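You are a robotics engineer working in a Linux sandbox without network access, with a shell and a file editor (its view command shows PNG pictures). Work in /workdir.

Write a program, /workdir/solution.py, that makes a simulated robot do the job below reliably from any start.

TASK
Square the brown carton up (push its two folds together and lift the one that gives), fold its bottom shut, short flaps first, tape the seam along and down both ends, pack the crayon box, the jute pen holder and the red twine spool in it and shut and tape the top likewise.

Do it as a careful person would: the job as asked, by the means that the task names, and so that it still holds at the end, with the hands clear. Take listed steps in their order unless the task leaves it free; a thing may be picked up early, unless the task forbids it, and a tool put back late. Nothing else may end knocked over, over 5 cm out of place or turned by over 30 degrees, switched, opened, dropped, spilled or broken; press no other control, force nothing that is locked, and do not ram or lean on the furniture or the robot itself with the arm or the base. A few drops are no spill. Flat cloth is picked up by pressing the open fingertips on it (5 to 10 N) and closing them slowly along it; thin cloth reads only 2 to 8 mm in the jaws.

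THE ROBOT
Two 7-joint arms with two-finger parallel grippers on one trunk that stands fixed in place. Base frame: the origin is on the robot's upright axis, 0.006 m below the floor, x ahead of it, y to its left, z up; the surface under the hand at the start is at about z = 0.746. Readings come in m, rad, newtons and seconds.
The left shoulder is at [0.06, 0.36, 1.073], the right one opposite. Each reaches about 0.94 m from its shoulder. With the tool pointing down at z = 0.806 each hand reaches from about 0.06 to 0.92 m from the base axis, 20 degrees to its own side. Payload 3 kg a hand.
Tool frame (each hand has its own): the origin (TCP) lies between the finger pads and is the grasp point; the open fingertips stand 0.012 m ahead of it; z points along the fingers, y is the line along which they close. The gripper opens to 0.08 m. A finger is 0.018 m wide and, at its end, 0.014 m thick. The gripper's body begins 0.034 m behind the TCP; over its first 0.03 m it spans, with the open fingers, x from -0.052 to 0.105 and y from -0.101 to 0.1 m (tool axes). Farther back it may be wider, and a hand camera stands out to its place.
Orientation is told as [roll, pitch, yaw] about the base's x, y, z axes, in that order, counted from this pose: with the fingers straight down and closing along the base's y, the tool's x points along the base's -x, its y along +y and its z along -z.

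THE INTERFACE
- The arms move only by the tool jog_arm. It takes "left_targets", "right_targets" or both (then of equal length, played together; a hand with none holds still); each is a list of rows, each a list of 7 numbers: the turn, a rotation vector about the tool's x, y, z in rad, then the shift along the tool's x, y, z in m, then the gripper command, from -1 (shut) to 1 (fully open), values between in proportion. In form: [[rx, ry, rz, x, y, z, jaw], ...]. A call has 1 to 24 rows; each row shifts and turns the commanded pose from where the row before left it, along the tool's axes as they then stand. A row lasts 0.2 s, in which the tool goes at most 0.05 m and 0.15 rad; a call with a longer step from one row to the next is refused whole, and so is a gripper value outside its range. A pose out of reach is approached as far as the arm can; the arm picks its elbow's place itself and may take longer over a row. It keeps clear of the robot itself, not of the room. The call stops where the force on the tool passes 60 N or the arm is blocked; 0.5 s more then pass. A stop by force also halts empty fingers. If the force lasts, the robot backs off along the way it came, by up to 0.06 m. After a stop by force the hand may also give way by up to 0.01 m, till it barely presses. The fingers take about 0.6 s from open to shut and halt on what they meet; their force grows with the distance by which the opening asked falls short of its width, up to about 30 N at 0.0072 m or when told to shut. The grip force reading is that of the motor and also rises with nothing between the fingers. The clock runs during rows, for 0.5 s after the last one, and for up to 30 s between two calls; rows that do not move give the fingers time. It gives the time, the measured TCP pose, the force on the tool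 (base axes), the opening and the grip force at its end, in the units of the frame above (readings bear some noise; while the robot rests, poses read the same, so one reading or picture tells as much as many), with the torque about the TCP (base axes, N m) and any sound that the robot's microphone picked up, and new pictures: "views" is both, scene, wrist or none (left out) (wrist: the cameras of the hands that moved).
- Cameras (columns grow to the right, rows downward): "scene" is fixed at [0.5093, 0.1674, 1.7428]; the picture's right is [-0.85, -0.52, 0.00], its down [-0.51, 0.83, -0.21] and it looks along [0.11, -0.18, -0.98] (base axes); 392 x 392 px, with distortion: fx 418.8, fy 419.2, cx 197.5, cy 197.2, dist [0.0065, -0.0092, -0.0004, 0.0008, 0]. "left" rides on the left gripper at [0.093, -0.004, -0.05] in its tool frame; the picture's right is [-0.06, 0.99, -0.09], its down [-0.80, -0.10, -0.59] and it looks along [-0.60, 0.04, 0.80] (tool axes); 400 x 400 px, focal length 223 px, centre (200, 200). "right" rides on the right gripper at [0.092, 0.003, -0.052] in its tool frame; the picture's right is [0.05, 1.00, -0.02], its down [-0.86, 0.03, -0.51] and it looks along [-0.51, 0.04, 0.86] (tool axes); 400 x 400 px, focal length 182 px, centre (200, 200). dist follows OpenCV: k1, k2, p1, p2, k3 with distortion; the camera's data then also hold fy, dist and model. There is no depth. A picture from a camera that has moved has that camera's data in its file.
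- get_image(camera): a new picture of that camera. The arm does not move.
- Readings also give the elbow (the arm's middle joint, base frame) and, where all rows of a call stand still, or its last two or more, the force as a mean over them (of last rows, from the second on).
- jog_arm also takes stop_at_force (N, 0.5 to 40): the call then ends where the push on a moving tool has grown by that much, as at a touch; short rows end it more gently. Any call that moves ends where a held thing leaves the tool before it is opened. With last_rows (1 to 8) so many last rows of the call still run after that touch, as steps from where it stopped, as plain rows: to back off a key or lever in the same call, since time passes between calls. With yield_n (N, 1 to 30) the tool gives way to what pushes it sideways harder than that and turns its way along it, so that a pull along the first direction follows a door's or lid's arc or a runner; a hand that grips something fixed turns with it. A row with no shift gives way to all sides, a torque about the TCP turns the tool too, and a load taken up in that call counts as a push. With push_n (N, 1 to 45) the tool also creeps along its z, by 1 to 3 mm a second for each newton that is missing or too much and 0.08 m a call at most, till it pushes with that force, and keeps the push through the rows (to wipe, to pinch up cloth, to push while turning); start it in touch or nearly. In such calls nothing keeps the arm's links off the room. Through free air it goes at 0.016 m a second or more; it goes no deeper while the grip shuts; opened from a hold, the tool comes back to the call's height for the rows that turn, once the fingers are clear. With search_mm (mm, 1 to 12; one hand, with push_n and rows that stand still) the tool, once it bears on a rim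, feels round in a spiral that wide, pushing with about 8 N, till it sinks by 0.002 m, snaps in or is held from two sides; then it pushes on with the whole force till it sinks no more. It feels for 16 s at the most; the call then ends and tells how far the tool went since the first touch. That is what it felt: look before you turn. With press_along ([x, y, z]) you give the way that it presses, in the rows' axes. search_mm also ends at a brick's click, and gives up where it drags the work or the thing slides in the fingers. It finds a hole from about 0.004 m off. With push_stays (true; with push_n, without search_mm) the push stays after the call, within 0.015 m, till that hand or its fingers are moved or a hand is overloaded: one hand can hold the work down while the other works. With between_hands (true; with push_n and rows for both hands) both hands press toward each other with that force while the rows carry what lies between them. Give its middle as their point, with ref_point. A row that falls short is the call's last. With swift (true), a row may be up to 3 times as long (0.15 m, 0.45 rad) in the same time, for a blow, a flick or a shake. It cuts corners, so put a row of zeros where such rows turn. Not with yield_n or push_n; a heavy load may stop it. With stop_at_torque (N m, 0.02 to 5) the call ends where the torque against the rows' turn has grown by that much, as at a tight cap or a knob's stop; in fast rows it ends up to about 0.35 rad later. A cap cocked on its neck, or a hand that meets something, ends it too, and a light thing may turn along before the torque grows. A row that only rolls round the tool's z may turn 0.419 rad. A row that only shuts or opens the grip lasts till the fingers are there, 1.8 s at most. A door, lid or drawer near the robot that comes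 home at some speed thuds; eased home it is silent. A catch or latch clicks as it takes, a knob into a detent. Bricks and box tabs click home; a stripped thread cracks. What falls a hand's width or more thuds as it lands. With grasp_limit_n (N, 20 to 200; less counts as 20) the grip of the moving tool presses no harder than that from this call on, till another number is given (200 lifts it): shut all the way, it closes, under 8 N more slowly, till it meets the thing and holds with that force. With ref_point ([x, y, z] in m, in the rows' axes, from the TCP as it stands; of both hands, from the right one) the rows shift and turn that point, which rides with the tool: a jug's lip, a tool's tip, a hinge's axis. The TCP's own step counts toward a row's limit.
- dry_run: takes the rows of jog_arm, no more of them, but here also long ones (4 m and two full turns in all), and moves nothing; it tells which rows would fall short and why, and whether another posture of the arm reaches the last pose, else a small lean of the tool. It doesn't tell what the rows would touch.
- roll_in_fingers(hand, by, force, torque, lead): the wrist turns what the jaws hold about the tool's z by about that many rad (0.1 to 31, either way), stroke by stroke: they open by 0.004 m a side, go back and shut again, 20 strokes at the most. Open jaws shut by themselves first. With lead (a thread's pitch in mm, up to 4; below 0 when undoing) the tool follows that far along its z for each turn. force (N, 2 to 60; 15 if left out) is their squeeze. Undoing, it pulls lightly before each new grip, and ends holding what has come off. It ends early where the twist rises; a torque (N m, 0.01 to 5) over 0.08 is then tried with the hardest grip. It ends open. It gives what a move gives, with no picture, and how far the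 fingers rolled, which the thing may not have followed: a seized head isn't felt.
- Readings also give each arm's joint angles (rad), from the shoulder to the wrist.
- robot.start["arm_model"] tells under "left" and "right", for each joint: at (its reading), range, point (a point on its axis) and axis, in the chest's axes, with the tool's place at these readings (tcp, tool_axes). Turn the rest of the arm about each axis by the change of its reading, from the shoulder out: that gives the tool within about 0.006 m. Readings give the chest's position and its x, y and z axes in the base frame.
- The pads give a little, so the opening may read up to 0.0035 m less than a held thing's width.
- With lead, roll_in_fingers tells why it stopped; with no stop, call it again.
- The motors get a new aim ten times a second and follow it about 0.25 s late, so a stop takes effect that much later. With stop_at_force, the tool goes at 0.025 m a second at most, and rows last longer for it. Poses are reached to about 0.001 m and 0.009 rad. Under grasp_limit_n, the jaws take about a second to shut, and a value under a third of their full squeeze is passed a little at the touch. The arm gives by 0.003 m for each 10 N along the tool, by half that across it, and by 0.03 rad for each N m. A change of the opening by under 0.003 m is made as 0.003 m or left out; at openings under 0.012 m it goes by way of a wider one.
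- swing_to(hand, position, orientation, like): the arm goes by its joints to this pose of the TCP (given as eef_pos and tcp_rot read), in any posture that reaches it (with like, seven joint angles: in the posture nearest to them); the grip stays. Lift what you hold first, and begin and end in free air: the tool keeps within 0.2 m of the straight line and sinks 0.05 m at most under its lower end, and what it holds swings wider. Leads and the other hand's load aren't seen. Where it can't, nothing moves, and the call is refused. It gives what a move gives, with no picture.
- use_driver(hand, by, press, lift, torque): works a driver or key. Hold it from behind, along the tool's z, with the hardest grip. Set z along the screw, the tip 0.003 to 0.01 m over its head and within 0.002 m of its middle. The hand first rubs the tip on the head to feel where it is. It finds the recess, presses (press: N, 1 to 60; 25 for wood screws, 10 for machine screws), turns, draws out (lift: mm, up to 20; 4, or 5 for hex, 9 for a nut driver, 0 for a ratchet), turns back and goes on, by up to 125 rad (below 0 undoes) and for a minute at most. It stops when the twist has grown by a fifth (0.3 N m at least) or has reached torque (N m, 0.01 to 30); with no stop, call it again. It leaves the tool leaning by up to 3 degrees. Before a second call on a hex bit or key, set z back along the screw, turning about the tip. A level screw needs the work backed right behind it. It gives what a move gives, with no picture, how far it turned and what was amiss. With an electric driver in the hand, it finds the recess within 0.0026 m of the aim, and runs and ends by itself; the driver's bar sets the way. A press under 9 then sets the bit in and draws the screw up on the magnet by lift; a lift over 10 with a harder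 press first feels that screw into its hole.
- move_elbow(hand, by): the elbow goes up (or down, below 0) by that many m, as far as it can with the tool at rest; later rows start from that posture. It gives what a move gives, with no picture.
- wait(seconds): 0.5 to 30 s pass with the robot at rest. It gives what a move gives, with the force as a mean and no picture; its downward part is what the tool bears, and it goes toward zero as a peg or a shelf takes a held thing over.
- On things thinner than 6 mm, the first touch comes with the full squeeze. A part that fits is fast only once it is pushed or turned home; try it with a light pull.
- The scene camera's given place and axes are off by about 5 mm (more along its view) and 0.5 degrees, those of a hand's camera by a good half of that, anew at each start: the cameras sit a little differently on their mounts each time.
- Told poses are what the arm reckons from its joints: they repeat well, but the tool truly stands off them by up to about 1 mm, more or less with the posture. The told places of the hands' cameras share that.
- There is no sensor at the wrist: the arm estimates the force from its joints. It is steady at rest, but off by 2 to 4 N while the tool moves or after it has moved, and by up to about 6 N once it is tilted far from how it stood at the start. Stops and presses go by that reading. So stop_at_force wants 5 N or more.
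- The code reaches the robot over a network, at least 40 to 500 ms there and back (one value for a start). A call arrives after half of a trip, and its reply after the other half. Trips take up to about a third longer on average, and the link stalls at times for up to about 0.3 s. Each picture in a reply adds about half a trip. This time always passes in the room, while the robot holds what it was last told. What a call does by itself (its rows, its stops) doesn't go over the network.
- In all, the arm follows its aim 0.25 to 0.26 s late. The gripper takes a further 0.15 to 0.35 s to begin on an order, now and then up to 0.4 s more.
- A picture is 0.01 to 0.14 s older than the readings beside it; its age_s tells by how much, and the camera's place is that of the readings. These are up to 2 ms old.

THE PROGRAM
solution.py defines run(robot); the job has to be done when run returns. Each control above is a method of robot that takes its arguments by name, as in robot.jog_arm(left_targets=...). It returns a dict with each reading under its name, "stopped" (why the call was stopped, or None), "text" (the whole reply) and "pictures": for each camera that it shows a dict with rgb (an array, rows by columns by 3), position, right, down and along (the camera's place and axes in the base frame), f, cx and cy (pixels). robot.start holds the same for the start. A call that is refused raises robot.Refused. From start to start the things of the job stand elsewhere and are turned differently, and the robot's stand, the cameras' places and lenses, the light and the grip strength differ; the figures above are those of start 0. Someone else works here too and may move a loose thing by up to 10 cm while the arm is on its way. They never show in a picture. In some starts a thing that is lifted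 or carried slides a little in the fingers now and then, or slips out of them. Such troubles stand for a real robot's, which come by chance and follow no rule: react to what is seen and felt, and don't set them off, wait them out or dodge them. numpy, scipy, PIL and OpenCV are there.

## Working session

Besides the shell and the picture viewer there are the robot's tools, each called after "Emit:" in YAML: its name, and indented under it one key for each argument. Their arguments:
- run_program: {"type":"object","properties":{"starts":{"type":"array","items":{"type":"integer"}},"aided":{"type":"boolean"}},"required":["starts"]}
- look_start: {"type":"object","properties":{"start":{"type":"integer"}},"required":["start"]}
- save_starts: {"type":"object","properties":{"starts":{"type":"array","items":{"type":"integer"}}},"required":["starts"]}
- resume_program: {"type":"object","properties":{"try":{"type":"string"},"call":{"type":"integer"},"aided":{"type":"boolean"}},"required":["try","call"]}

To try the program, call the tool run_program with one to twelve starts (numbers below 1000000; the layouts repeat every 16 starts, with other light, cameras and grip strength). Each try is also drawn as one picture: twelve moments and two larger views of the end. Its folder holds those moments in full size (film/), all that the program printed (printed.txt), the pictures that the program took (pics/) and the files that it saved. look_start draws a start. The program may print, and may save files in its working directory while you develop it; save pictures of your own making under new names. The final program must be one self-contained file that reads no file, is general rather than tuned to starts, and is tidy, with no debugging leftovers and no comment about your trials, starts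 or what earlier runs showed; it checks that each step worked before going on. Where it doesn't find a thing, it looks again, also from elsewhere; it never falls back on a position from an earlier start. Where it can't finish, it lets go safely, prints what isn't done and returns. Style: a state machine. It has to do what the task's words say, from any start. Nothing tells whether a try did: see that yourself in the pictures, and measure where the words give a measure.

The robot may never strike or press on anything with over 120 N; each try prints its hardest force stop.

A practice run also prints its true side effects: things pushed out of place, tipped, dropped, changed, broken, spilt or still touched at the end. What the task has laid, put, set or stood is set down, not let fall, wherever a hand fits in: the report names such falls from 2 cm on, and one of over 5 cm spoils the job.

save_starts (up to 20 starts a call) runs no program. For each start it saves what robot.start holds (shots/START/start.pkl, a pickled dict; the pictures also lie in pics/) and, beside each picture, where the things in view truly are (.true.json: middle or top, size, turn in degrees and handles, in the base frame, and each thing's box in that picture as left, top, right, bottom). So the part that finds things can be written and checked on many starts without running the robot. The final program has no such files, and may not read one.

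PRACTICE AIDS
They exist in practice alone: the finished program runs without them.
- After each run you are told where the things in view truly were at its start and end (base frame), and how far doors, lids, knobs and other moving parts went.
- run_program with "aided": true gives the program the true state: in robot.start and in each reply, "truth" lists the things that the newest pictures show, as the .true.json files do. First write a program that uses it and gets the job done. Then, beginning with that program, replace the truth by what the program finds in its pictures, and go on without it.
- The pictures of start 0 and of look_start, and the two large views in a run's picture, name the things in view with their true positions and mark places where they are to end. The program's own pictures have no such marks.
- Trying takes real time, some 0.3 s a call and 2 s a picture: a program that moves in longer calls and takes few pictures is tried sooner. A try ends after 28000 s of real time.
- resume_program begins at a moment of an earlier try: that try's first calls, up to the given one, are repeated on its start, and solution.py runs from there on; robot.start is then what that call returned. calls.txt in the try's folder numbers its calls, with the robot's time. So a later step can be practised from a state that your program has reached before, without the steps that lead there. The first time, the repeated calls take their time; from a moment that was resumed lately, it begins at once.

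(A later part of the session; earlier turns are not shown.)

```bash
cd /workdir && cat src/g_job.py
```

```text
ROLLER = vec(-0.184, -0.036, 0)


class Job:
    """The job as a state machine: each state is a method that does one step, checks it and gives the next state."""

    def __init__(self, robot):
        self.hands, self.room = Hands(robot), Room()
        self.carton = self.gun_home = None
        self.packed = []

    # Looking

    def rest(self, place, height=0.4):
        """Both hands go to either side above a place, their cameras looking at it."""
        def pose(side):
            outward = toward(place.yaw + side * 130)
            return Frame(place.point + 0.2 * outward + height * Z, leaning(outward, 5, outward), OPEN)

        self.hands.both(lambda side: [pose(side)])
        for hand, side in HANDS.items():
            self.hands.relax(hand, pose(side))
        return [self.hands.view(hand) for hand in HANDS]

    def see_flat(self):
        room = self.room
        views = self.rest(Place(room.flat.point, room.flat.yaw / 2), 0.3)
        score, place = search(views, FLAT, room.flat, square_grid(0.13, 0.13, 0.012), 0.012, 45, 5)[0]
        if score < 0.25:
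            raise Setback("the flat carton is not where it was")
        shift, room.flat = place.distance(room.flat), place
        return shift

    def see_carton(self, **expected):
        carton = replace(self.carton, **expected)
        score, carton = carton.fitted(self.rest(carton.place, 0.34 if carton.upright else 0.4))
        if score < 0.15:
            raise Setback(f"the carton does not stand {carton.stance}")
        self.carton = carton
        return carton

    def see_thing(self, thing, hand):
        """Looks at a thing from where the hand is, and tells how far it is from where it was thought to be."""
        views = [self.hands.view(hand)]
        shifts = square_grid(0.13, 0.13, 0.008)
        shifts = shifts[self.room.clearance(thing.place.world(shifts), thing) > 0.01]
        score, place = thing.find(views, thing.place, shifts, 0.008)
        if score < thing.sure:
            raise Setback(f"the {thing.name} is not where it was")
        place, thing.sizes = polish(views, thing.shape, place, type(thing).sizes, thing.slack)
        place = Place(place.point, place.yaw if thing.period else thing.place.yaw)
        shift, thing.place = place.distance(thing.place) + 0.001 * abs(place.yaw - thing.place.yaw), place
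        return shift

    # Getting ready

    def survey(self):
        hands, room = self.hands, self.room
        start = hands.robot.start["pictures"]
        shots = {hand: [(View(start[hand]), hands.pose(hand))] for hand in HANDS}
        hands.both(lambda side: [Frame((0.4, side * 0.3, 1.2), DOWN, OPEN)])
        views = [View(hands.picture("scene"))]
        for hand in HANDS:
            picture = hands.picture(hand)
            hands.mount_error[hand] = mount_error(shots[hand] + [(View(picture), hands.pose(hand))])
            views.append(View(picture, hands.pose(hand), hands.mount_error[hand]))
        score, flat = search(views, FLAT, Place((0.58, 0, 0.74)), square_grid(0.24, 0.62, 0.024), 0.024, 72, 8, 20)[0]
        views += self.rest(Place(flat.point, bearing(flat.point)), 0.36)
        near = square_grid(0.03, 0.03, 0.006)
        score, flat = max((search(views[1:], FLAT, flat.moved(z=z), near, 0.006, 6, 2, 1)[0]
                           for z in np.arange(-0.03, 0.031, 0.004)), key=lambda pair: pair[0])
        if score < 0.25:
            raise Setback("the flat carton is not to be seen")
        room.flat = flat
        front = Place(flat.point, bearing(flat.point)).moved(-0.2)
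        room.table = search(views, TABLE, front, square_grid(0.2, 0.3, 0.03), 0.03, 36, 4, 20)[0][1]
        room.leaflet = search(views, LEAFLET, room.table.moved(0.42), square_grid(0.18, 0.36, 0.024), 0.024, 42, 7, 20)[0][1]
        middle = room.table.moved(0.25)
        for thing in room.loose:
            step = 0.024 if thing is room.gun else 0.012
            shifts = square_grid(0.26, TABLE_HALF, step)
            spots = middle.world(shifts)
            score, thing.place = thing.find(views, middle, shifts[(room.clearance(spots, thing) > 0.015)
                                                                  & ((room.from_flat(spots) > 0) | (thing is room.gun))], step)
            if score < thing.sure / 2:
                raise Setback(f"the {thing.name} is not to be seen")
        return self.feel_table

    def feel_table(self):
        hands, room = self.hands, self.room
        spots = room.flat.world(square_grid(0.3, 0.45, 0.01))
        free = np.min([room.clearance(spots) - 0.09, room.from_flat(spots), room.from_rim(spots)], 0)
        hand, spot = min(((hand, spots[np.argmax(np.minimum(free, 0.05) - 0.02 * abs(room.stretch(hand, spots) - 0.55))])
                          for hand in HANDS), key=lambda pair: room.stretch(*pair))
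        pose = Frame(spot + TIP * Z, hands.aim[hand].axes, 0.02)
        hands.one(hand, pose.shifted(0.2 * Z), pose.shifted(0.015 * Z))
        if not hands.one(hand, pose.shifted(-0.015 * Z), step=0.002, stop_at_force=6):
            raise Setback("the table is not where it was seen")
        room.set_height(hands.pose(hand).point[2] - TIP)
        hands.one(hand, pose.shifted(0.25 * Z))
        self.gun_home = room.gun.place
        room.choose_work_place()
        return self.make_room

    def make_room(self):
        room = self.room
        for thing in (room.gun, room.holder, room.spool, room.box):
            if room.in_the_way(thing):
                self.park(thing)
                return self.make_room
        return self.slide

    def slide(self):
        """Both hands press on the flat carton and slide it to where it is squared."""
        room = self.room
        if self.see_flat() > 0.02:
            return self.make_room
        if room.flat.distance(room.squaring) < 0.012 and abs(room.flat.yaw - room.squaring.yaw) < 3:
            return self.square

        def on(place, side, height):
            return Frame(place.at(0, side * 0.11, TIP + height), tool_axes(-Z, side * place.left), 0.06)

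        self.hands.both(lambda side: [on(room.flat, side, 0.15), on(room.flat, side, 0.03)])
        self.hands.both(lambda side: [on(room.flat, side, 0.005)], step=0.005)
        self.hands.both(lambda side: [on(place, side, 0.005) for place in room.flat.way_to(room.squaring)]
                        + [on(room.squaring, side, 0.1)], step=0.015, spin=0.08)
        return self.slide

    # Picking and placing

    def hand_clearance(self, pose, thing):
        centres, radii = hand_balls(pose)
        room = self.room.clearance(centres, thing)
        if self.carton:
            room = np.minimum(room, beyond(self.carton.place, centres, *self.carton_bounds()))
        return (room - radii).min()

    def carton_bounds(self):
        corners = self.carton.panels().reshape(-1, 3)
        return corners.min(0), corners.max(0)

    def choose_grip(self, thing):
        """The hand and the grip that have room and come most easily."""
        options = []
        for rank, hand in enumerate(thing.hands):
            for grip in thing.grips():
                pose = carried(thing.place, grip)
                twist = abs(wrap(bearing(pose.axes[:, 0]) - HANDS[hand] * 100))
                cost = 30 * max(0.015 - self.hand_clearance(pose, thing), 0) + (twist / 250) ** 2 + rank
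                options.append((cost, hand, grip, pose))
        for _, hand, grip, pose in sorted(options, key=lambda option: option[0]):
            if self.room.stretch(hand, pose.at(z=-0.21)) < 0.8 and self.hands.reaches(hand, pose.shifted(0.2 * Z), pose):
                return hand, grip
        raise Setback(f"no hand reaches the {thing.name}")

    def take(self, thing):
        for _ in range(3):
            hand, grip = self.choose_grip(thing)
            pose = carried(thing.place, grip)
            self.hands.one(hand, pose.shifted(0.22 * Z), pose.shifted(0.13 * Z))
            if self.see_thing(thing, hand) < 0.02:
                break
        self.hands.one(hand, carried(thing.place, grip).shifted(0.07 * Z), carried(thing.place, grip), step=0.02)
        if abs(self.hands.grip(hand, 0, grasp_limit_n=thing.squeeze) - thing.width) > 0.008:
            raise Setback(f"the fingers did not get the {thing.name}")
        return hand, grip

    def put(self, thing, hand, grip, place, rise=0.2):
        pose = carried(place, grip).shifted(0, 0)
        self.hands.one(hand, pose.shifted(0.012 * Z), step=0.02)
        self.hands.one(hand, pose.shifted(-0.001 * Z), step=0.003, stop_at_force=10)
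        self.hands.grip(hand, self.hands.pose(hand).gap + 0.014)
        self.hands.one(hand, self.hands.aim[hand].shifted(rise * Z), step=0.025)
        thing.place = place

    def carry(self, thing, hand, grip, place):
        """Carries a thing to a place, as low as the others allow, and sets it down."""
        way = [thing.place, *thing.place.way_to(place)]
        low = all(self.hand_clearance(carried(step, grip), thing) > 0
                  and self.room.clearance(step.point, thing) > 0.05 for step in way) and thing is not self.room.gun
        lift = (0.012 if low else 0.085) * Z
        self.hands.one(hand, *(carried(step, grip).shifted(lift, 0) for step in way), step=0.025)
        self.put(thing, hand, grip, place)

    def park(self, thing):
        hand, grip = self.take(thing)
        self.carry(thing, hand, grip, self.room.parking(thing, hand))

    # Squaring the carton and turning it

    def square(self):
        """The left fingers back one fold while the right ones push the other toward it and lift it."""
        hands, flat = self.hands, self.room.flat

        def fold(angle):
            return flat.at(0, FLAT_HALF - 0.04 * min(1, 1 - cos(angle)))

        def backing(angle, push, rise=0.0):
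            lean = np.clip((angle - 50) / 2, 0, 22)
            height = 0.001 + 0.018 * sin(lean)
            block = vec(0.046 * cos(lean) - 0.055 * sin(lean), height + 0.046 * sin(lean) + 0.055 * cos(lean))
            inward = min(-BOARD * sin(angle), ((block[1] - BOARD) * cos(angle) - BOARD) / sin(angle) - block[0])
            axes = leaning(flat.left, lean, flat.left)
            return Frame(fold(angle) - flat.left * (inward + push) + Z * (height + rise) - axes @ (-0.009, 0, TIP), axes, 0.04)

        def lifting(angle, push, rise=0.0):
            axes = leaning(-flat.left, 4.5, -flat.ahead)
            pad = fold(angle) - flat.left * (0.22 + 0.15 * cos(angle) + BOARD * sin(angle) - push)
            return Frame(pad + Z * (0.003 + 0.15 * sin(angle) + rise) - axes @ (0, -OPEN / 2, TIP), axes, OPEN)

        def through(stations, step):
            hands.both(lambda side: [(backing if side > 0 else lifting)(*station) for station in stations], step=step)

        through([(2, -0.015, 0.15), (2, -0.008, 0.02), (2, -0.008)], 0.03)
        through([(2, 0.01), (4, 0.014), (7, 0.016), (10, 0.012)], 0.005)
        through([(15, 0.008), (20, 0.006), (30, 0.005), (40, 0.004)], 0.005)
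        through([(angle, 0.003) for angle in range(50, 91, 10)], 0.005)
        hands.move({"left": [backing(97, 0.003)], "right": [lifting(97, 0.003, -0.003)]}, step=0.005)
        hands.one("left", backing(97, -0.015, 0.04), backing(97, -0.1, 0.15), backing(97, -0.14, 0.25))
        hands.one("right", *(lifting(angle, 0, -0.004) for angle in (100, 110, 120, 127, 133, 127, 120, 110, 100, 90)),
                  lifting(90, -0.005, 0.05), step=0.01)
        self.carton = Carton(Place(fold(90) - 0.11 * flat.left, flat.yaw), "lying", skew=14)
        if abs(self.see_carton().skew) > 35:
            raise Setback("the carton fell flat again")
        return self.stand_up

    def roll_over(self, half, height, target, tilt):
        """Both hands squeeze the carton at a height, lift it and roll its near side up; the squeeze ends at target."""
        place = self.carton.place
        start = place.at(z=height)
        top = vec(*(start + target)[:2] / 2, place.point[2] + 0.192)

        def squeeze(side, point, roll, reach=half - 0.003):
            camera, dip = Z * sin(roll) - place.ahead * cos(roll), tilt * roll / 90
            axes = tool_axes(-side * place.left * cos(dip) - camera * sin(dip), camera)
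            return Frame(point + side * place.left * (reach + 0.009 * sin(dip)) - axes @ (0, 0, TIP), axes, 0.03)

        def above(side, point):
            return Frame(point + 0.16 * Z + side * (half + 0.11) * place.left, tool_axes(-Z, -place.ahead), 0.03)

        self.hands.both(lambda side: [above(side, start), squeeze(side, start + 0.07 * Z, 0, half + 0.06),
                                      squeeze(side, start, 0, half + 0.02 + (side < 0) * 0.15 * sin(self.carton.skew))])
        self.hands.both(lambda side: [squeeze(side, start, 0)], step=0.005)
        self.hands.both(lambda side: [squeeze(side, top, roll) for roll in range(0, 91, 10)]
                        + [squeeze(side, target + 0.01 * Z, 90)], step=0.02, spin=0.1)
        self.hands.both(lambda side: [squeeze(side, target, 90), squeeze(side, target, 90, half + 0.025)], step=0.004)
        self.hands.both(lambda side: [squeeze(side, vec(*target[:2], place.point[2] + 0.28), 90, half + 0.06)])

    def stand_up(self):
        work = Place(self.room.work.point, self.carton.place.yaw)
        self.roll_over(HALF_LENGTH, 0.118, work.at(0.04, 0, 0.129), 0)
        self.see_carton(place=work, stance="across", skew=0)
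        return self.fold_short

    def tip_on_end(self):
        place = self.carton.place
        self.roll_over(HALF_WIDTH, 0.129, place.at(0.035, 0, 0.114), 8)
        self.see_carton(place=place.moved(0.035), stance="on end")
        return self.set_upright

    def set_upright(self):
        work = Place(self.room.work.point, self.carton.place.yaw)
        self.carton = replace(self.carton, place=self.carton.place.moved(-0.035))
        self.roll_over(HALF_WIDTH, 0.145, work.at(0.031, 0, 0.09), 8)
        self.see_carton(place=work, stance="along", upright=True, flaps=(0, 0, 0, 0))
        return self.spread

    def swivel(self, stance):
        """The right hand pinches a long flap and turns the carton by a quarter, back onto the work place."""
        carton, work = self.carton, self.room.work
        index, outward, quarter = (2, -X, 90) if carton.stance == "across" else (3, -Y, -90)
        axes = tool_axes(-Z, np.cross(outward, Z))
        pinch = Frame(outward * HALF_WIDTH + Z * (carton.top + 0.058), axes, 0)
        lean = -0.06 * sin(carton.flaps[index]) * outward
        first = carried(carton.place, pinch.shifted(lean, 0.06))
        self.hands.move({"left": [self.hands.aim["left"].shifted(0.12 * carton.place.left)],
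                         "right": [first.shifted(0.08 * Z), first]})
        self.hands.one("right", carried(carton.place, pinch.shifted(0, 0.04)), step=0.01)
        if not 0.0015 < self.hands.grip("right", 0, grasp_limit_n=200) < 0.006:
            raise Setback("the fingers did not get the flap")
        self.hands.one("right", *(carried(place, pinch) for place in carton.place.way_to(work.moved(yaw=quarter), 20)))
        self.hands.grip("right", 0.05)
        self.hands.one("right", self.hands.aim["right"].shifted(0.08 * Z))
        flaps = carton.flaps
        self.see_carton(place=work, stance=stance, flaps=(flaps[1], flaps[0], flaps[3], flaps[2]))

    # The flaps

    def on_flap(self, side, angle, radius, lean, off=0.0, face=1):
        """A fingertip on the flap at one side, `radius` from its crease; face is 1 outside and -1 inside."""
        carton = self.carton
        outward = side * carton.place.left
        along, normal = Z * cos(angle) - outward * sin(angle), face * (outward * cos(angle) + Z * sin(angle))
        if carton.stance == "across":
            crease = carton.place.at(0.004, side * HALF_LENGTH, carton.middle + SHORT_HINGE) - 0.008 * carton.place.ahead
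            axes, fingers = leaning(outward, lean, toward(carton.place.yaw + side * 158)), (-side,)
        else:
            crease = carton.place.at(0, side * HALF_WIDTH, carton.middle + LONG_HINGE)
            axes, fingers = leaning(outward, lean, outward), (-1, 1)
        return touching(axes, 0.06, crease + along * radius + normal * (0.002 + off), normal, fingers)

    def fold_short(self):
        """Bends the short flaps far in, so that they spring back to about level."""
        arc = [(0, 0.055, 40), (15, 0.054, 40), (30, 0.052, 38), (45, 0.05, 35), (60, 0.046, 32), (75, 0.042, 28),
               (90, 0.036, 20), (105, 0.032, 20), (120, 0.03, 20), (135, 0.03, 20)]
        deep = [(145, 0.03, 12), (155, 0.03, 12), (166, 0.03, 12), (166, 0.03, 12), (150, 0.03, 12)]
        for stations, step in (([(0, 0.13, 30, 0.04), (0, 0.055, 40, 0.015)], 0.04), (arc, 0.006), (deep, 0.003),
                               (arc[:5:-1] + [(90, 0.03, 25, 0.12)], 0.012)):
            self.hands.both(lambda side: [self.on_flap(side, *station) for station in stations], step=step)
        if min(self.see_carton(flaps=(84, 84, *self.carton.flaps[LONG])).flaps[SHORT]) < 70:
            raise Setback("a short flap sprang back")
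        return self.turn_along

    def turn_along(self):
        self.swivel("along")
        return self.fold_long

    def turn_across(self):
        self.swivel("across")
        return self.fold_short

    def fold_long(self):
        first = int(min(0, *self.carton.flaps[LONG]))

        def arc(angles):
            return lambda side: [self.on_flap(side, angle, 0.055 - 0.015 * max(angle, 0) / 90, 35) for angle in angles]

        self.hands.both(lambda side: [self.on_flap(side, first, 0.14, 35, 0.04), self.on_flap(side, first, 0.055, 35, 0.02)])
        self.hands.both(arc(range(first, 45, 15)), step=0.004)
        self.hands.both(arc((45, 60, 75, 90, 96)), step=0.004)
        self.hands.both(lambda side: arc((75, 60, 45, 30))(side) + [self.on_flap(side, 0, 0.14, 35, 0.04)], step=0.012)
        if min(self.see_carton(flaps=(84, 84, 45, 45)).flaps[LONG]) < 30:
            raise Setback("a long flap sprang back")
        return self.tape

    def spread(self):
        """Bends the long flaps out, to make room for the hand in the carton."""
        def arc(angles):
            return lambda side: [self.on_flap(side, -a, 0.055 - a / 9000, 15 + a / 10, face=-1) for a in angles]

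        self.hands.both(lambda side: [self.on_flap(side, 0, radius, 15, off, -1)
                                      for radius, off in ((0.14, 0), (0.1, 0.012), (0.055, 0.012))])
        self.hands.both(arc(range(15, 151, 15)), step=0.005)
        self.hands.both(lambda side: arc(range(135, 14, -15))(side) + [self.on_flap(side, -15, 0.14, 15, face=-1)], step=0.012)
        if max(self.see_carton(flaps=(0, 0, -74, -74)).flaps[LONG]) > -60:
            raise Setback("a long flap sprang back")
        return self.pack

    def raise_long(self):
        first = int(min(self.carton.flaps[LONG]))

        def under(side, angle, off=0.0):
            return self.on_flap(side, angle, 0.06, np.interp(angle, (-70, -20), (52, 35)), off)

        def outside(side):
            return under(side, first, 0.01).shifted(0.03 * side * self.carton.place.left)

        self.hands.both(lambda side: [outside(side).shifted(0.1 * Z), outside(side)])
        self.hands.both(lambda side: [under(side, first, 0.01)] + [under(side, a) for a in np.linspace(first, 30, 8)], step=0.006)
        self.hands.both(lambda side: [under(side, a) for a in (15, 0, -15, -30)] + [under(side, -30).shifted(0.1 * Z)], step=0.015)
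        if max(map(abs, self.see_carton(flaps=(0, 0, -12, -12)).flaps[LONG])) > 30:
            raise Setback("a long flap does not stay up")
        return self.turn_across

    # Taping

    def hold_seam(self, x):
        """The left fingertips press both long flaps flat."""
        place = self.carton.place
        pose = Frame(place.at(x, 0, self.carton.top + 0.002), tool_axes(-Z, -place.ahead), OPEN)
        self.hands.one("left", pose.shifted(0.12 * Z + 0.12 * place.left), pose.shifted(0.07 * Z))
        self.hands.one("left", pose, step=0.006)

    def leave_seam(self):
        pose = self.hands.aim["left"]
        self.hands.one("left", pose.shifted(0.07 * Z), pose.shifted(0.12 * Z + 0.24 * self.carton.place.left))

    def tape(self):
        hands, room, place = self.hands, self.room, self.carton.place

        def roller(x, z, pitch, y=0.0):
            axes = tool_axes(place.left, Z * cos(pitch) - place.ahead * sin(pitch))
            return Frame(place.at(x, y, self.carton.top + z) - axes @ ROLLER, axes, 0)

        def roll(*stations, step=0.006):
            hands.one("right", *(roller(*station) for station in stations), step=step)

        hands.one("left", hands.aim["left"].shifted(0.12 * place.left))
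        _, grip = self.take(room.gun)
        parked = room.gun.place
        hands.one("right", hands.aim["right"].shifted(0.05 * Z), step=0.01)
        over = Frame(place.at(-0.05, -0.3, 0.33), tool_axes(-Z, -place.ahead), 0)
        hands.one("right", hands.aim["right"].shifted(0.25 * Z), over, roller(0.02, 0.08, 0, -0.27),
                  roller(0.135, 0.08, -5))
        self.hold_seam(-0.07)
        roll((0.135, -0.055, -5), step=0.02)
        roll((0.118, -0.055, -5), step=0.004)
        roll((0.118, -0.005, -10))
        roll((0.118, 0.004, -10), (0.116, 0.008, -10), (0.110, 0.009, -10), (0.104, 0.006, -10), step=0.003)
        roll((0.08, 0.007, 0), (0.045, 0.007, 0))
        self.leave_seam()
        roll((-0.095, 0.007, 10), step=0.008)
        roll((-0.1, 0.007, 55), step=0.008)
        self.hold_seam(0.06)
        roll((-0.108, 0.007, 55), (-0.11, 0.016, 55), (-0.128, 0.016, 60), (-0.128, -0.008, 60), step=0.003)
        roll((-0.117, -0.008, 60), step=0.003)
        roll((-0.117, -0.055, 60))
        roll((-0.117, -0.055, 48), (-0.117, -0.055, 36))
        roll((-0.15, -0.055, 36))
        hands.one("right", roller(-0.15, 0.0, 20, -0.27), over)
        self.leave_seam()
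        home = self.gun_home if self.carton.upright else parked
        hands.one("right", carried(home, grip).shifted(0.28 * Z, 0))
        self.put(room.gun, "right", grip, home)
        self.see_carton(flaps=(90, 90, 90, 90))
        return None if self.carton.upright else self.tip_on_end

    # Packing

    def pack(self):
        """The crayon box goes flat across the middle and the other two stand on it, clear of the short flaps' swing."""
        hands, room, place = self.hands, self.room, self.carton.place
        thing = next((thing for thing in (room.box, room.spool, room.holder) if thing in room.loose), None)
        if thing is None:
            return self.raise_long
        hands.move({"right": [Frame(place.at(-0.1, -0.36, 0.32), hands.aim["right"].axes)]})
        hand, grip = self.take(thing)
        side = HANDS[hand]
        y, z = {room.box: (0.006, BOARD), room.spool: (0.039, BOARD + room.box.sizes[2]),
                room.holder: (-0.026, BOARD + room.box.sizes[2])}[thing]
        goal = Place(place.at(0, side * y, z), place.yaw + side * 90 - bearing(grip.axes[:, 0]))
        pose = carried(goal, grip).shifted(0, 0)
        high = pose.shifted((0.16 - z) * Z)
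        hands.one(hand, hands.aim[hand].shifted(0.16 * Z), high.shifted(side * 0.2 * place.left), high, step=0.03)
        self.put(thing, hand, grip, goal.moved(z=0.004 * (thing is room.box)))
        room.loose.remove(thing)
        return self.pack

    def run(self, state=None):
        state = state or self.survey
        while state:
            state = self.step(state)

    def step(self, state):
        return state()


def run(robot):
    Job(robot).run()
```

```bash
cd /workdir && cat src/b_vision.py src/c_shapes.py src/d_carton.py
```

```text
class View:
    """One picture with its camera, and the maps that shapes are matched against."""

    def __init__(self, picture, tool=None, mount_error=(0, 0, 0)):
        self.origin = np.float32(picture["position"])
        self.axes = np.float32([picture["right"], picture["down"], picture["along"]])
        self.focal = np.float32([picture["f"], picture.get("fy") or picture["f"]])
        self.centre = np.float32([picture["cx"], picture["cy"]]) - 0.5
        self.dist = picture.get("dist")
        self.rgb = rgb = cv2.GaussianBlur(np.float32(picture["rgb"]), (0, 0), 0.8)
        gx, gy = (cv2.Scharr(np.log(rgb + 20), -1, *order) / 32 for order in ((1, 0), (0, 1)))
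        slope = np.sqrt((gx * gx + gy * gy).sum(2)) + 1e-6
        busy = slope / (slope + 0.08)
        redness = (rgb[..., 0] - rgb[..., 1]) / (rgb[..., 0] + rgb[..., 1] + 10)
        maps = np.dstack([(gy * gy - gx * gx).sum(2) / slope ** 2 * busy, -2 * (gx * gy).sum(2) / slope ** 2 * busy,
                          np.clip((redness - 0.3) / 0.12, 0, 1), busy])
        self.free = np.ones(slope.shape, np.float32)
        if tool is not None:
            self.origin += tool.axes @ mount_error
            self.hide_hand(tool)
        self.maps = {0: maps * self.free[..., None]}

    def hide_hand(self, tool):
        parts = [[(x, side * (tool.gap / 2 + y), z) for x in (-0.011, 0.011)
                  for y, z in ((-0.002, 0.013), (0.016, 0.013), (0.028, -0.04), (0.002, -0.04))] for side in (-1, 1)]
        parts.append([(0.022, y, z) for y in (-0.1, 0.1) for z in (-0.033, -0.08)])
        for corners in parts:
            cv2.fillConvexPoly(self.free, cv2.convexHull(np.int32(self.pixels(tool.world(corners)))), 0)

    def pixels(self, points):
        local = (np.float32(points) - self.origin) @ self.axes.T
        depth = np.maximum(local[..., 2], 0.01)
        x, y = local[..., 0] / depth, local[..., 1] / depth
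        if self.dist is not None:
            k1, k2, p1, p2, k3 = np.float32(self.dist)
            r = np.minimum(x * x + y * y, 1)
            gain = 1 + r * (k1 + r * (k2 + r * k3))
            x, y = x * gain + 2 * p1 * x * y + p2 * (r + 2 * x * x), y * gain + p1 * (r + 2 * y * y) + 2 * p2 * x * y
        return np.stack([x, y], -1) * self.focal + self.centre

    @staticmethod
    def sample(image, pixels):
        rows = np.clip(pixels, -9, 9999).reshape(-1, pixels.shape[-2], 2)
        return cv2.remap(image, rows, None, cv2.INTER_LINEAR).reshape(pixels.shape[:-1] + image.shape[2:])

    def blurred(self, blur):
        if blur not in self.maps:
            gain = np.hypot(1, blur / 1.5)
            self.maps[blur] = cv2.GaussianBlur(self.maps[0], (0, 0), blur) * np.float32([gain, gain, 1, 1])
        return self.maps[blur]

    def response(self, points, lines, tints, blur=0):
        """For each probe: how well the picture bears it out, and whether it is in view."""
        pixels = self.pixels(points)
        step = self.pixels(points + 0.002 * lines) - pixels
        dx, dy = step[..., 0], step[..., 1]
        seen = self.sample(self.blurred(blur), pixels)
        edge = (seen[..., 0] * (dx * dx - dy * dy) + seen[..., 1] * 2 * dx * dy) / (dx * dx + dy * dy + 1e-3)
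        return edge + (seen[..., 2:] * tints).sum(-1), self.sample(self.free, pixels)


# A shape is an array of probes: a point, the direction of an edge there, and weights for redness and for texture.

def edges(corners, spacing, closed=False):
    corners = np.array(corners, float)
    probes = []
    for a, b in zip(corners, np.roll(corners, -1, 0) if closed else corners[1:]):
        count = max(1, round(np.linalg.norm(b - a) / spacing))
        part = np.zeros((count, 8))
        part[:, :3] = a + (b - a) * (np.arange(count)[:, None] + 0.5) / count
        part[:, 3:6] = unit(b - a)
        probes.append(part)
    return np.vstack(probes)


def circle(centre, radius, count):
    angles = np.arange(count) * 360 / count
    probes = np.zeros((count, 8))
    probes[:, :3] = centre
    probes[:, :2] += radius * np.column_stack([cos(angles), sin(angles)])
    probes[:, 3:5] = np.column_stack([-sin(angles), cos(angles)])
    return probes


def oblong(x0, x1, y0, y1, z, spacing):
    return edges([(x0, y0, z), (x1, y0, z), (x1, y1, z), (x0, y1, z)], spacing, closed=True)


def tinted(probes, red=0.0, busy=0.0):
    probes[:, 3:] = (0, 0, 0, red, busy)
    return probes


def match(views, shape, place, blur=0, shifts=np.zeros((1, 3))):
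    """The mean response to a shape (or a list of them, one a view) at a place, for each of the shifts."""
    total = weight = 0
    for view, probes in zip(views, shape if isinstance(shape, list) else [shape] * len(views)):
        if len(probes):
            points = np.float32(place.world(probes[:, :3]) + shifts[:, None])
            borne, seen = view.response(points, np.float32(probes[:, 3:6] @ place.axes.T), probes[:, 6:], blur)
            total, weight = total + borne.sum(-1), weight + 0.75 * seen.sum(-1) + 0.25 * len(probes)
    return np.zeros(len(shifts)) + total / (weight + 1)


def square_grid(half_x, half_y, step):
    xs, ys = (np.arange(-round(half / step), round(half / step) + 1) * step for half in (half_x, half_y))
    return np.array([(x, y, 0) for x in xs for y in ys])


def scan(views, shape, around, shifts, yaws, blur, count=1):
    """The best few places, well apart, among the given shifts and turns of a place."""
    shifts = shifts @ around.axes.T
    scores = np.array([match(views, shape, around.moved(yaw=yaw), blur, shifts) for yaw in yaws])
    found = []
    for _ in range(count):
        i, j = np.unravel_index(scores.argmax(), scores.shape)
        found.append((scores[i, j], Place(around.point + shifts[j], around.yaw + yaws[i])))
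        scores[max(0, i - 1):i + 2, np.linalg.norm(shifts - shifts[j], axis=1) < 0.025] = -9
    return found


def search(views, shape, around, shifts, step, yaw_span=0, yaw_step=1, seeds=12):
    """Coarse-to-fine search; gives (score, place) pairs, the best first."""
    pixel = np.mean([np.linalg.norm(view.origin - around.point) / view.focal[0] for view in views])
    blur = lambda size: round(0.5 * size / pixel)
    yaws = np.arange(-round(yaw_span / yaw_step), round(yaw_span / yaw_step) + 1) * yaw_step
    found = scan(views, shape, around, shifts, yaws, blur(step), seeds)
    while step > 0.0008:
        step, yaw_step = step / 2, yaw_step / 2
        yaws = np.arange(-2, 3) * yaw_step if yaw_span else [0]
        found = [scan(views, shape, place, square_grid(2 * step, 2 * step, step), yaws, blur(step))[0]
                 for _, place in found]
        found = sorted(found, key=lambda pair: -pair[0])[:max(3, len(found) * 2 // 3)]
    return found


def polish(views, build, place, sizes, slack):
    """Refines a place together with the sizes that `build` takes, each within about its slack."""
    steps = np.r_[0.002, 0.002, 2, slack]

    def cost(change):
        x, y, yaw, *grown = change * steps
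        return 0.01 * change[3:] @ change[3:] - match(views, build(*np.add(sizes, grown)), place.moved(x, y, yaw=yaw))[0]

    fits = [minimize(cost, np.zeros(len(steps)), method="Nelder-Mead", options=dict(
        initial_simplex=np.eye(len(steps) + 1, len(steps), -1) * reach, xatol=0.05, fatol=0.001)) for reach in (1, -1)]
    x, y, yaw, *grown = min(fits, key=lambda fit: fit.fun).x * steps
    return place.moved(x, y, yaw=yaw), np.add(sizes, grown)


TABLE_HALF, TABLE_DEPTH = 0.615, 0.79
TABLE = edges([(0.6, -TABLE_HALF, 0), (0, -TABLE_HALF, 0), (0, TABLE_HALF, 0), (0.6, TABLE_HALF, 0)], 0.03)

LEAFLET_HALF, LEAFLET_LEAN, LEAFLET_DEPTH, LEAFLET_TOP = 0.21, 0.152, 0.193, 0.265
LEAFLET = np.vstack([
    edges([(0, -LEAFLET_HALF, 0.002), (0, LEAFLET_HALF, 0.002)], 0.02),
    edges([(0, LEAFLET_HALF, 0.002), (LEAFLET_LEAN, LEAFLET_HALF, LEAFLET_TOP),
           (LEAFLET_LEAN, -LEAFLET_HALF, LEAFLET_TOP), (0, -LEAFLET_HALF, 0.002)], 0.03),
    tinted(edges([(0.035, -0.19, 0.06), (0.035, 0.19, 0.06)], 0.03), busy=1)])

# The flat carton about its middle: the folds lie at either end of y, the slots between the flaps nearer the left one.
FLAT_HALF, FLAT_DEPTH = 0.185, 0.13
FLAT = np.vstack([
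    edges([(-0.128, 0.186, 0.004), (-FLAT_DEPTH, 0.036, 0.009), (-FLAT_DEPTH, -0.184, 0.01),
           (FLAT_DEPTH, -0.184, 0.01), (FLAT_DEPTH, 0.036, 0.009), (0.128, 0.186, 0.004)], 0.02, closed=True),
    *(edges([(side * 0.06, 0.036, 0.009), (side * 0.12, 0.036, 0.009)], 0.012) for side in (-1, 1))])

# The tape gun about the point where it is gripped, x toward the roller, the roll on the side of y.
GUN_HUB, GUN_ROLLER = vec(0.077, 0.026, 0.054), vec(0.184, -0.036, 0.054)
GUN = np.vstack([
    circle(GUN_HUB, 0.037, 18), circle(GUN_HUB, 0.053, 12), circle(GUN_ROLLER, 0.01, 4),
    edges([(0.02, 0.011, 0.036), (-0.109, 0.011, 0.036), (-0.109, -0.011, 0.036), (0.02, -0.011, 0.036)], 0.015),
    tinted(circle(GUN_HUB, 0.025, 8), red=1), tinted(edges([(-0.1, 0, 0.036), (0.015, 0, 0.036)], 0.012), red=1),
    tinted(edges([(-0.01, 0.04, 0.03), (-0.13, 0.04, 0.03), (-0.13, -0.04, 0.03), (0.02, -0.04, 0.03)], 0.04), red=-1)])


def spool_shape(radius=0.0245, height=0.043):
    top = vec(0, 0, height)
    return np.vstack([
        circle(top * 0.9, radius, 16), circle(top * 0.1, radius, 8), circle(top, 0.008, 12),
        tinted(circle(top, 0.017, 6), red=1), tinted(circle(top * 0.15, 0.016, 8), red=1),
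        tinted(circle(top, 0.003, 6), red=-1), tinted(circle(top, 0.045, 8), red=-1)])


def holder_shape(radius=0.028, height=0.071):
    top = vec(0, 0, height)
    return np.vstack([
        circle(top, radius - 0.001, 12), circle(top, radius - 0.004, 16), circle(top * 0.03, radius, 8),
        tinted(circle(top, 0.014, 8), red=1), tinted(circle(top, 0.003, 6), red=1),
        tinted(circle(top * 0.05, 0.02, 6), red=-1), tinted(circle(top, radius + 0.007, 8), red=-1)])


def box_shape(half_length=0.05, half_width=0.025, height=0.024):
    def outline(margin, z, spacing):
        return oblong(-half_length - margin, half_length + margin, -half_width - margin, half_width + margin, z, spacing)

    return np.vstack([outline(0, height, 0.008), outline(0, 0, 0.025),
                      tinted(outline(-0.015, height, 0.012), red=-0.5, busy=1),
                      tinted(outline(0.025, height / 2, 0.03), busy=-1)])


PADS = np.vstack([edges([(0.0082, side * 0.042, 0.0105), (0.0082, side * 0.0495, 0.0105), (0.0082, side * 0.0495, -0.004),
                         (-0.0105, side * 0.0495, -0.004), (-0.0105, side * 0.043, -0.004)], 0.0015) for side in (-1, 1)])


def mount_error(shots):
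    """How far a hand's camera sits off its told place (tool axes), from (view, tool) pairs of the open fingertips."""
    view, tool = shots[0]
    sight = tool_axes(tool.local(view.origin), Y)
    best = np.zeros(3)
    for step, count, blur in ((0.001, 9, 1), (0.0002, 5, 0)):
        line = np.arange(-count, count + 1) * step
        shifts = best + np.stack(np.meshgrid(line, line, 2 * line), -1).reshape(-1, 3) @ sight.T
        best = shifts[sum(match([view], PADS, tool, blur, shifts @ tool.axes.T) for view, tool in shots).argmax()]
    return -best


HALF_LENGTH, HALF_WIDTH, FLAP, BOARD = 0.112, 0.077, 0.076, 0.0035
SHORT_HINGE, LONG_HINGE = 0.049, 0.053
WALLS = [(X, HALF_LENGTH, HALF_WIDTH, SHORT_HINGE), (-X, HALF_LENGTH, HALF_WIDTH, SHORT_HINGE),
         (Y, HALF_WIDTH, HALF_LENGTH, LONG_HINGE), (-Y, HALF_WIDTH, HALF_LENGTH, LONG_HINGE)]
SHORT, LONG = slice(0, 2), slice(2, 4)

# How the carton may stand: the way of its seam, and the way that the end which is being worked on faces.
STANCES = {"lying": (Y, -X), "across": (Y, Z), "along": (X, Z), "on end": (-Z, X)}


@dataclass
class Carton:
    """The opened carton. Flap angles are in degrees, 0 straight and 90 shut, in the order of WALLS."""

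    place: Place
    stance: str
    flaps: tuple = (0, 0, 0, 0)
    upright: bool = False
    skew: float = 0.0

    @property
    def middle(self):
        if self.stance in ("lying", "on end"):
            return BOARD / 2 + (HALF_WIDTH if self.stance == "lying" else HALF_LENGTH)
        return LONG_HINGE + (BOARD / 2 if self.upright else FLAP)

    @property
    def top(self):
        return self.middle + LONG_HINGE + BOARD / 2

    def panels(self):
        """The corners of the four flaps and then of the four walls, in the frame of the place."""
        flaps, walls = [], []
        for (normal, reach, half, hinge), angle in zip(WALLS, self.flaps):
            side, crease = np.cross(Z, normal), normal * (reach + 0.001) + Z * hinge
            tip = crease + FLAP * (Z * cos(angle) - normal * sin(angle))
            foot = crease - Z * (hinge + LONG_HINGE + (0 if self.upright else FLAP))
            for group, end, span in ((flaps, tip, side * (half - 0.002)), (walls, foot, side * (half + 0.001))):
                group.append([crease - span, end - span, end + span, crease + span])
        seam, end = STANCES[self.stance]
        corners = np.array(flaps + walls) @ tool_axes(end, seam).T + Z * self.middle
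        return corners @ np.array([X, Y, Z * cos(self.skew) - Y * sin(self.skew)])

    def shape(self, views, only=range(8), spacing=0.015):
        """For each view, the edges that it can see."""
        panels = self.panels()
        probes = np.vstack([edges(panels[i], spacing, closed=i >= 4 and abs(self.flaps[i - 4]) > 25) for i in only])
        base, u, v = panels[:, 0], panels[:, 1] - panels[:, 0], panels[:, 3] - panels[:, 0]
        inverse = np.linalg.inv(np.stack([u, v, np.cross(u, v)], 1))
        start = (probes[None, :, :3] - base[:, None]) @ inverse
        shapes = []
        for view in views:
            rays = self.place.local(view.origin) - probes[:, :3]
            rays = (rays / np.linalg.norm(rays, axis=1, keepdims=True)) @ inverse
            length = -start[..., 2:] / (rays[..., 2:] + 1e-9)
            inside = (np.abs((start + rays * length)[..., :2] - 0.5) < 0.52).all(-1)
            shapes.append(probes[~(inside & (length[..., 0] > 0.008)).any(0)])
        return shapes

    def with_flap(self, index, angle):
        return replace(self, flaps=tuple(angle if i == index else old for i, old in enumerate(self.flaps)))

    def fitted(self, views):
        """The carton in this stance as the views show it, and how well they do."""
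        near = square_grid(0.12, 0.12, 0.012)
        carton = replace(self, place=search(views, self.shape(views), self.place, near, 0.012, 42, 6)[0][1])
        for _ in range(2):
            if carton.stance == "lying":
                carton = max((replace(carton, skew=skew) for skew in range(-20, 76, 2)),
                             key=lambda c: match(views, c.shape(views), c.place, 1)[0])
            elif carton.stance != "on end":
                for i in (2, 3, 0, 1):
                    carton = max((carton.with_flap(i, angle) for angle in range(-99, 112, 3)),
                                 key=lambda c: match(views, c.shape(views, [i], 0.008), c.place, 1)[0])
            score, place = search(views, carton.shape(views), carton.place, square_grid(0.02, 0.02, 0.004),
                                  0.004, 6, 2, seeds=3)[0]
            carton = replace(carton, place=place)
        return score, carton
```

```bash
cd /workdir && cat src/f_room.py
```

```text
class Thing:
    """Something that is picked up. Its discs (x, y, radius, height) cover it; grips are hand poses in its frame."""

    sizes = slack = ()
    period, squeeze, sure, hands = 0, 20, 0.36, ("left", "right")

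    def __init__(self):
        self.place = None

    def find(self, views, around, shifts, step):
        return search(views, self.shape(*self.sizes), around, shifts, step, self.period / 2, 15)[0]

    def cover(self, place=None):
        discs = np.array(self.discs(), float)
        discs[:, :2] = (place or self.place).world(discs[:, :3] * (1, 1, 0))[:, :2]
        return discs


class Gun(Thing):
    name, period, squeeze, sure, hands, width = "tape gun", 360, 200, 0.45, ("right",), 0.022

    def shape(self):
        return GUN

    def discs(self):
        return [(*GUN_HUB[:2], 0.056, 0.06), (0.145, -0.012, 0.035, 0.056), (*GUN_ROLLER[:2], 0.02, 0.056),
                *((x, 0, 0.016, 0.042) for x in (-0.095, -0.06, -0.025, 0.01))]

    def grips(self):
        return [Frame((0, 0, 0.029), tool_axes(-Z, -X), 0.06)]


class CrayonBox(Thing):
    name, period, sure = "crayon box", 180, 0.24
    sizes, slack, shape = (0.05, 0.025, 0.024), (0.004, 0.002, 0.002), staticmethod(box_shape)
    width = property(lambda self: 2 * self.sizes[1])

    def discs(self):
        return [(x, 0, 0.033, self.sizes[2]) for x in (-0.028, 0.028)]

    def grips(self):
        """Near either end and leaning back over the box, as the hand has to lean to get down into the carton."""
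        return [Frame((end * 0.033, 0, self.sizes[2]), leaning(-end * X, 34, end * X), self.width + 0.022)
                for end in (1, -1)]


class Round(Thing):
    width = property(lambda self: 2 * self.sizes[0])

    def discs(self):
        return [(0, 0, *self.sizes)]

    def grips(self):
        return [Frame((0, 0, self.sizes[1] - 0.01), leaning(-toward(yaw), self.lean, toward(yaw)),
                      min(self.width + 0.022, OPEN)) for yaw in range(0, 360, 15)]


class Spool(Round):
    name, lean, sure = "twine spool", 20, 0.4
    sizes, slack, shape = (0.0245, 0.043), (0.0015, 0.0015), staticmethod(spool_shape)


class Holder(Round):
    name, lean, sure = "pen holder", 0, 0.33
    sizes, slack, shape = (0.028, 0.071), (0.003, 0.005), staticmethod(holder_shape)


def carried(place, grip):
    return Frame(place.world(grip.point), place.axes @ grip.axes, grip.gap)


def hand_balls(pose):
    """Balls that cover a hand: their middles in the base frame, and their radii."""
    balls = [(0, y, z, 0.024) for y in np.linspace(-0.08, 0.08, 7) for z in (-0.056, -0.09)]
    balls += [(0, side * (pose.gap / 2 + y), z, 0.01) for side in (-1, 1) for y, z in ((0.006, 0.003), (0.017, -0.024))]
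    balls += [(0.09, 0, -0.063, 0.022), (-0.04, 0, -0.06, 0.02), (0, 0, -0.15, 0.05), (0, 0, -0.22, 0.055)]
    balls = np.array(balls)
    return pose.world(balls[:, :3]), balls[:, 3]


def beyond(place, points, low, high):
    """The distance of points from a box (or, with two bounds each, an oblong) that is given in a frame."""
    local = place.local(points)[..., :len(low)]
    return np.linalg.norm(np.maximum(np.maximum(low - local, local - high), 0), axis=-1)


class Room:
    """Where everything stands, and where there is room."""

    SHOULDERS = {"left": vec(0.06, 0.36, 1.073), "right": vec(0.06, -0.36, 1.073)}

    def __init__(self):
        self.table = self.leaflet = self.flat = self.work = None
        self.gun, self.box, self.spool, self.holder = Gun(), CrayonBox(), Spool(), Holder()
        self.loose = [self.gun, self.spool, self.holder, self.box]

    def set_height(self, z):
        for place in (self.table, self.leaflet, self.flat, *(thing.place for thing in self.loose)):
            place.point[2] = z

    def from_leaflet(self, points):
        x, y, z = np.moveaxis(self.leaflet.local(points), -1, 0)
        face = (z * LEAFLET_LEAN - x * LEAFLET_TOP) / np.hypot(LEAFLET_LEAN, LEAFLET_TOP)
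        return np.max([face, np.abs(y) - LEAFLET_HALF, x - LEAFLET_DEPTH, z - LEAFLET_TOP], 0)

    def from_rim(self, points):
        x, y, _ = np.moveaxis(self.table.local(points), -1, 0)
        return np.minimum(x, TABLE_HALF - np.abs(y))

    def from_thing(self, thing, points):
        discs = thing.cover()
        aside = np.linalg.norm(points[..., None, :2] - discs[:, :2], axis=-1) - discs[:, 2]
        return np.maximum(aside, points[..., None, 2] - self.table.point[2] - discs[:, 3]).min(-1)

    def clearance(self, points, but=None):
        wall = TABLE_HALF - self.table.local(points)[..., 1]
        things = [self.from_thing(thing, points) for thing in self.loose if thing is not but and thing.place]
        return np.min([self.from_leaflet(points), wall, *things], 0)

    def from_flat(self, points, place=None):
        return beyond(place or self.flat, points, vec(-FLAT_DEPTH, -FLAT_HALF), vec(FLAT_DEPTH, FLAT_HALF))

    def from_work(self, points, tall):
        """The distance from where carton and hands pass low over the table."""
        wrists = 0.4 if tall else 0.3
        return np.min([beyond(self.work, points, vec(-0.14, -0.24), vec(0.14, 0.21)),
                       beyond(self.work, points, vec(-0.05, -0.31), vec(0.08, wrists)),
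                       *(self.from_flat(points, place) for place in [self.flat, *self.flat.way_to(self.squaring)])], 0)

    @property
    def squaring(self):
        return self.work.moved(y=-0.035)

    def stretch(self, hand, points):
        return np.linalg.norm(points - self.SHOULDERS[hand], axis=-1)

    def choose_work_place(self):
        """The place and heading for the standing carton that leaves the arms and the tape gun most room."""
        spots = vec(0.57, -0.1, self.table.point[2]) + square_grid(0.2, 0.45, 0.005)
        choices = []
        for heading in range(-45, 21, 5):
            def at(*offset):
                return spots + turn(Z, heading) @ offset

            wants = [(self.from_rim(spots), 0.125), (self.from_rim(at(0, 0.15, 0)), 0.03),
                     (self.from_leaflet(at(0.28, 0, 0.15)), 0.02), (self.from_leaflet(at(0.13, 0.15, 0)), 0.02),
                     (self.from_leaflet(at(0.13, -0.22, 0)), 0.02), (self.from_leaflet(at(0.13, -0.03, 0)), 0.02),
                     (self.from_thing(self.gun, spots), 0.17), (np.linalg.norm(spots - self.gun.place.point, axis=1), 0.24),
                     (0.73, self.stretch("right", at(0.2, -0.21, 0.31))), (self.stretch("right", at(-0.28, -0.21, 0.2)), 0.3),
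                     (0.72, self.stretch("left", at(0.06, 0, 0.45))), (np.linalg.norm(at(-0.37, 0, 0)[:, :2], axis=1), 0.17)]
            cost = sum(np.maximum(need - have, 0) ** 2 for have, need in wants)
            cost += 0.02 * (np.sum((spots[:, :2] - (0.58, 0)) ** 2, 1) + (0.004 * heading) ** 2)
            choices.append((cost.min(), heading, spots[cost.argmin()]))
        _, heading, spot = min(choices)
        self.work = Place(spot, heading)

    def in_the_way(self, thing):
        discs = thing.cover()
        points = np.column_stack([discs[:, :2], np.full(len(discs), self.table.point[2])])
        return (self.from_work(points, thing is self.holder) - discs[:, 2]).min() < 0

    def parking(self, thing, hand):
        """The nearest place for a thing that is off the work and leaves room to take it again."""
        spots = self.table.at(0.25) + square_grid(0.25, TABLE_HALF, 0.015) @ self.table.axes.T
        discs = np.array(thing.discs())
        yaws = {self.gun: range(-60, 61, 10), self.box: range(45, 181, 15)}.get(thing, [thing.place.yaw])
        choices = []
        for yaw in yaws:
            points = spots[:, None] + (discs[:, :3] * (1, 1, 0)) @ turn(Z, yaw).T
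            wants = [(self.from_work(points, thing is self.holder), 0.015, 3), (self.from_rim(points), 0.02, 3),
                     (self.clearance(points, thing), 0.035, 3), (self.clearance(points, thing), 0.08, 0.1)]
            cost = sum(weight * np.maximum(need - (have - discs[:, 2]).min(1), 0) for have, need, weight in wants)
            cost += np.maximum(self.stretch(hand, spots + 0.33 * Z) - 0.7, 0) + 0.00002 * abs(wrap(yaw - thing.place.yaw))
            cost += 0.02 * np.linalg.norm(spots - thing.place.point, axis=1)
            choices.append((cost.min(), yaw, spots[cost.argmin()]))
        _, yaw, spot = min(choices)
        return Place(spot, thing.place.yaw + wrap(yaw - thing.place.yaw, thing.period or 360))
```

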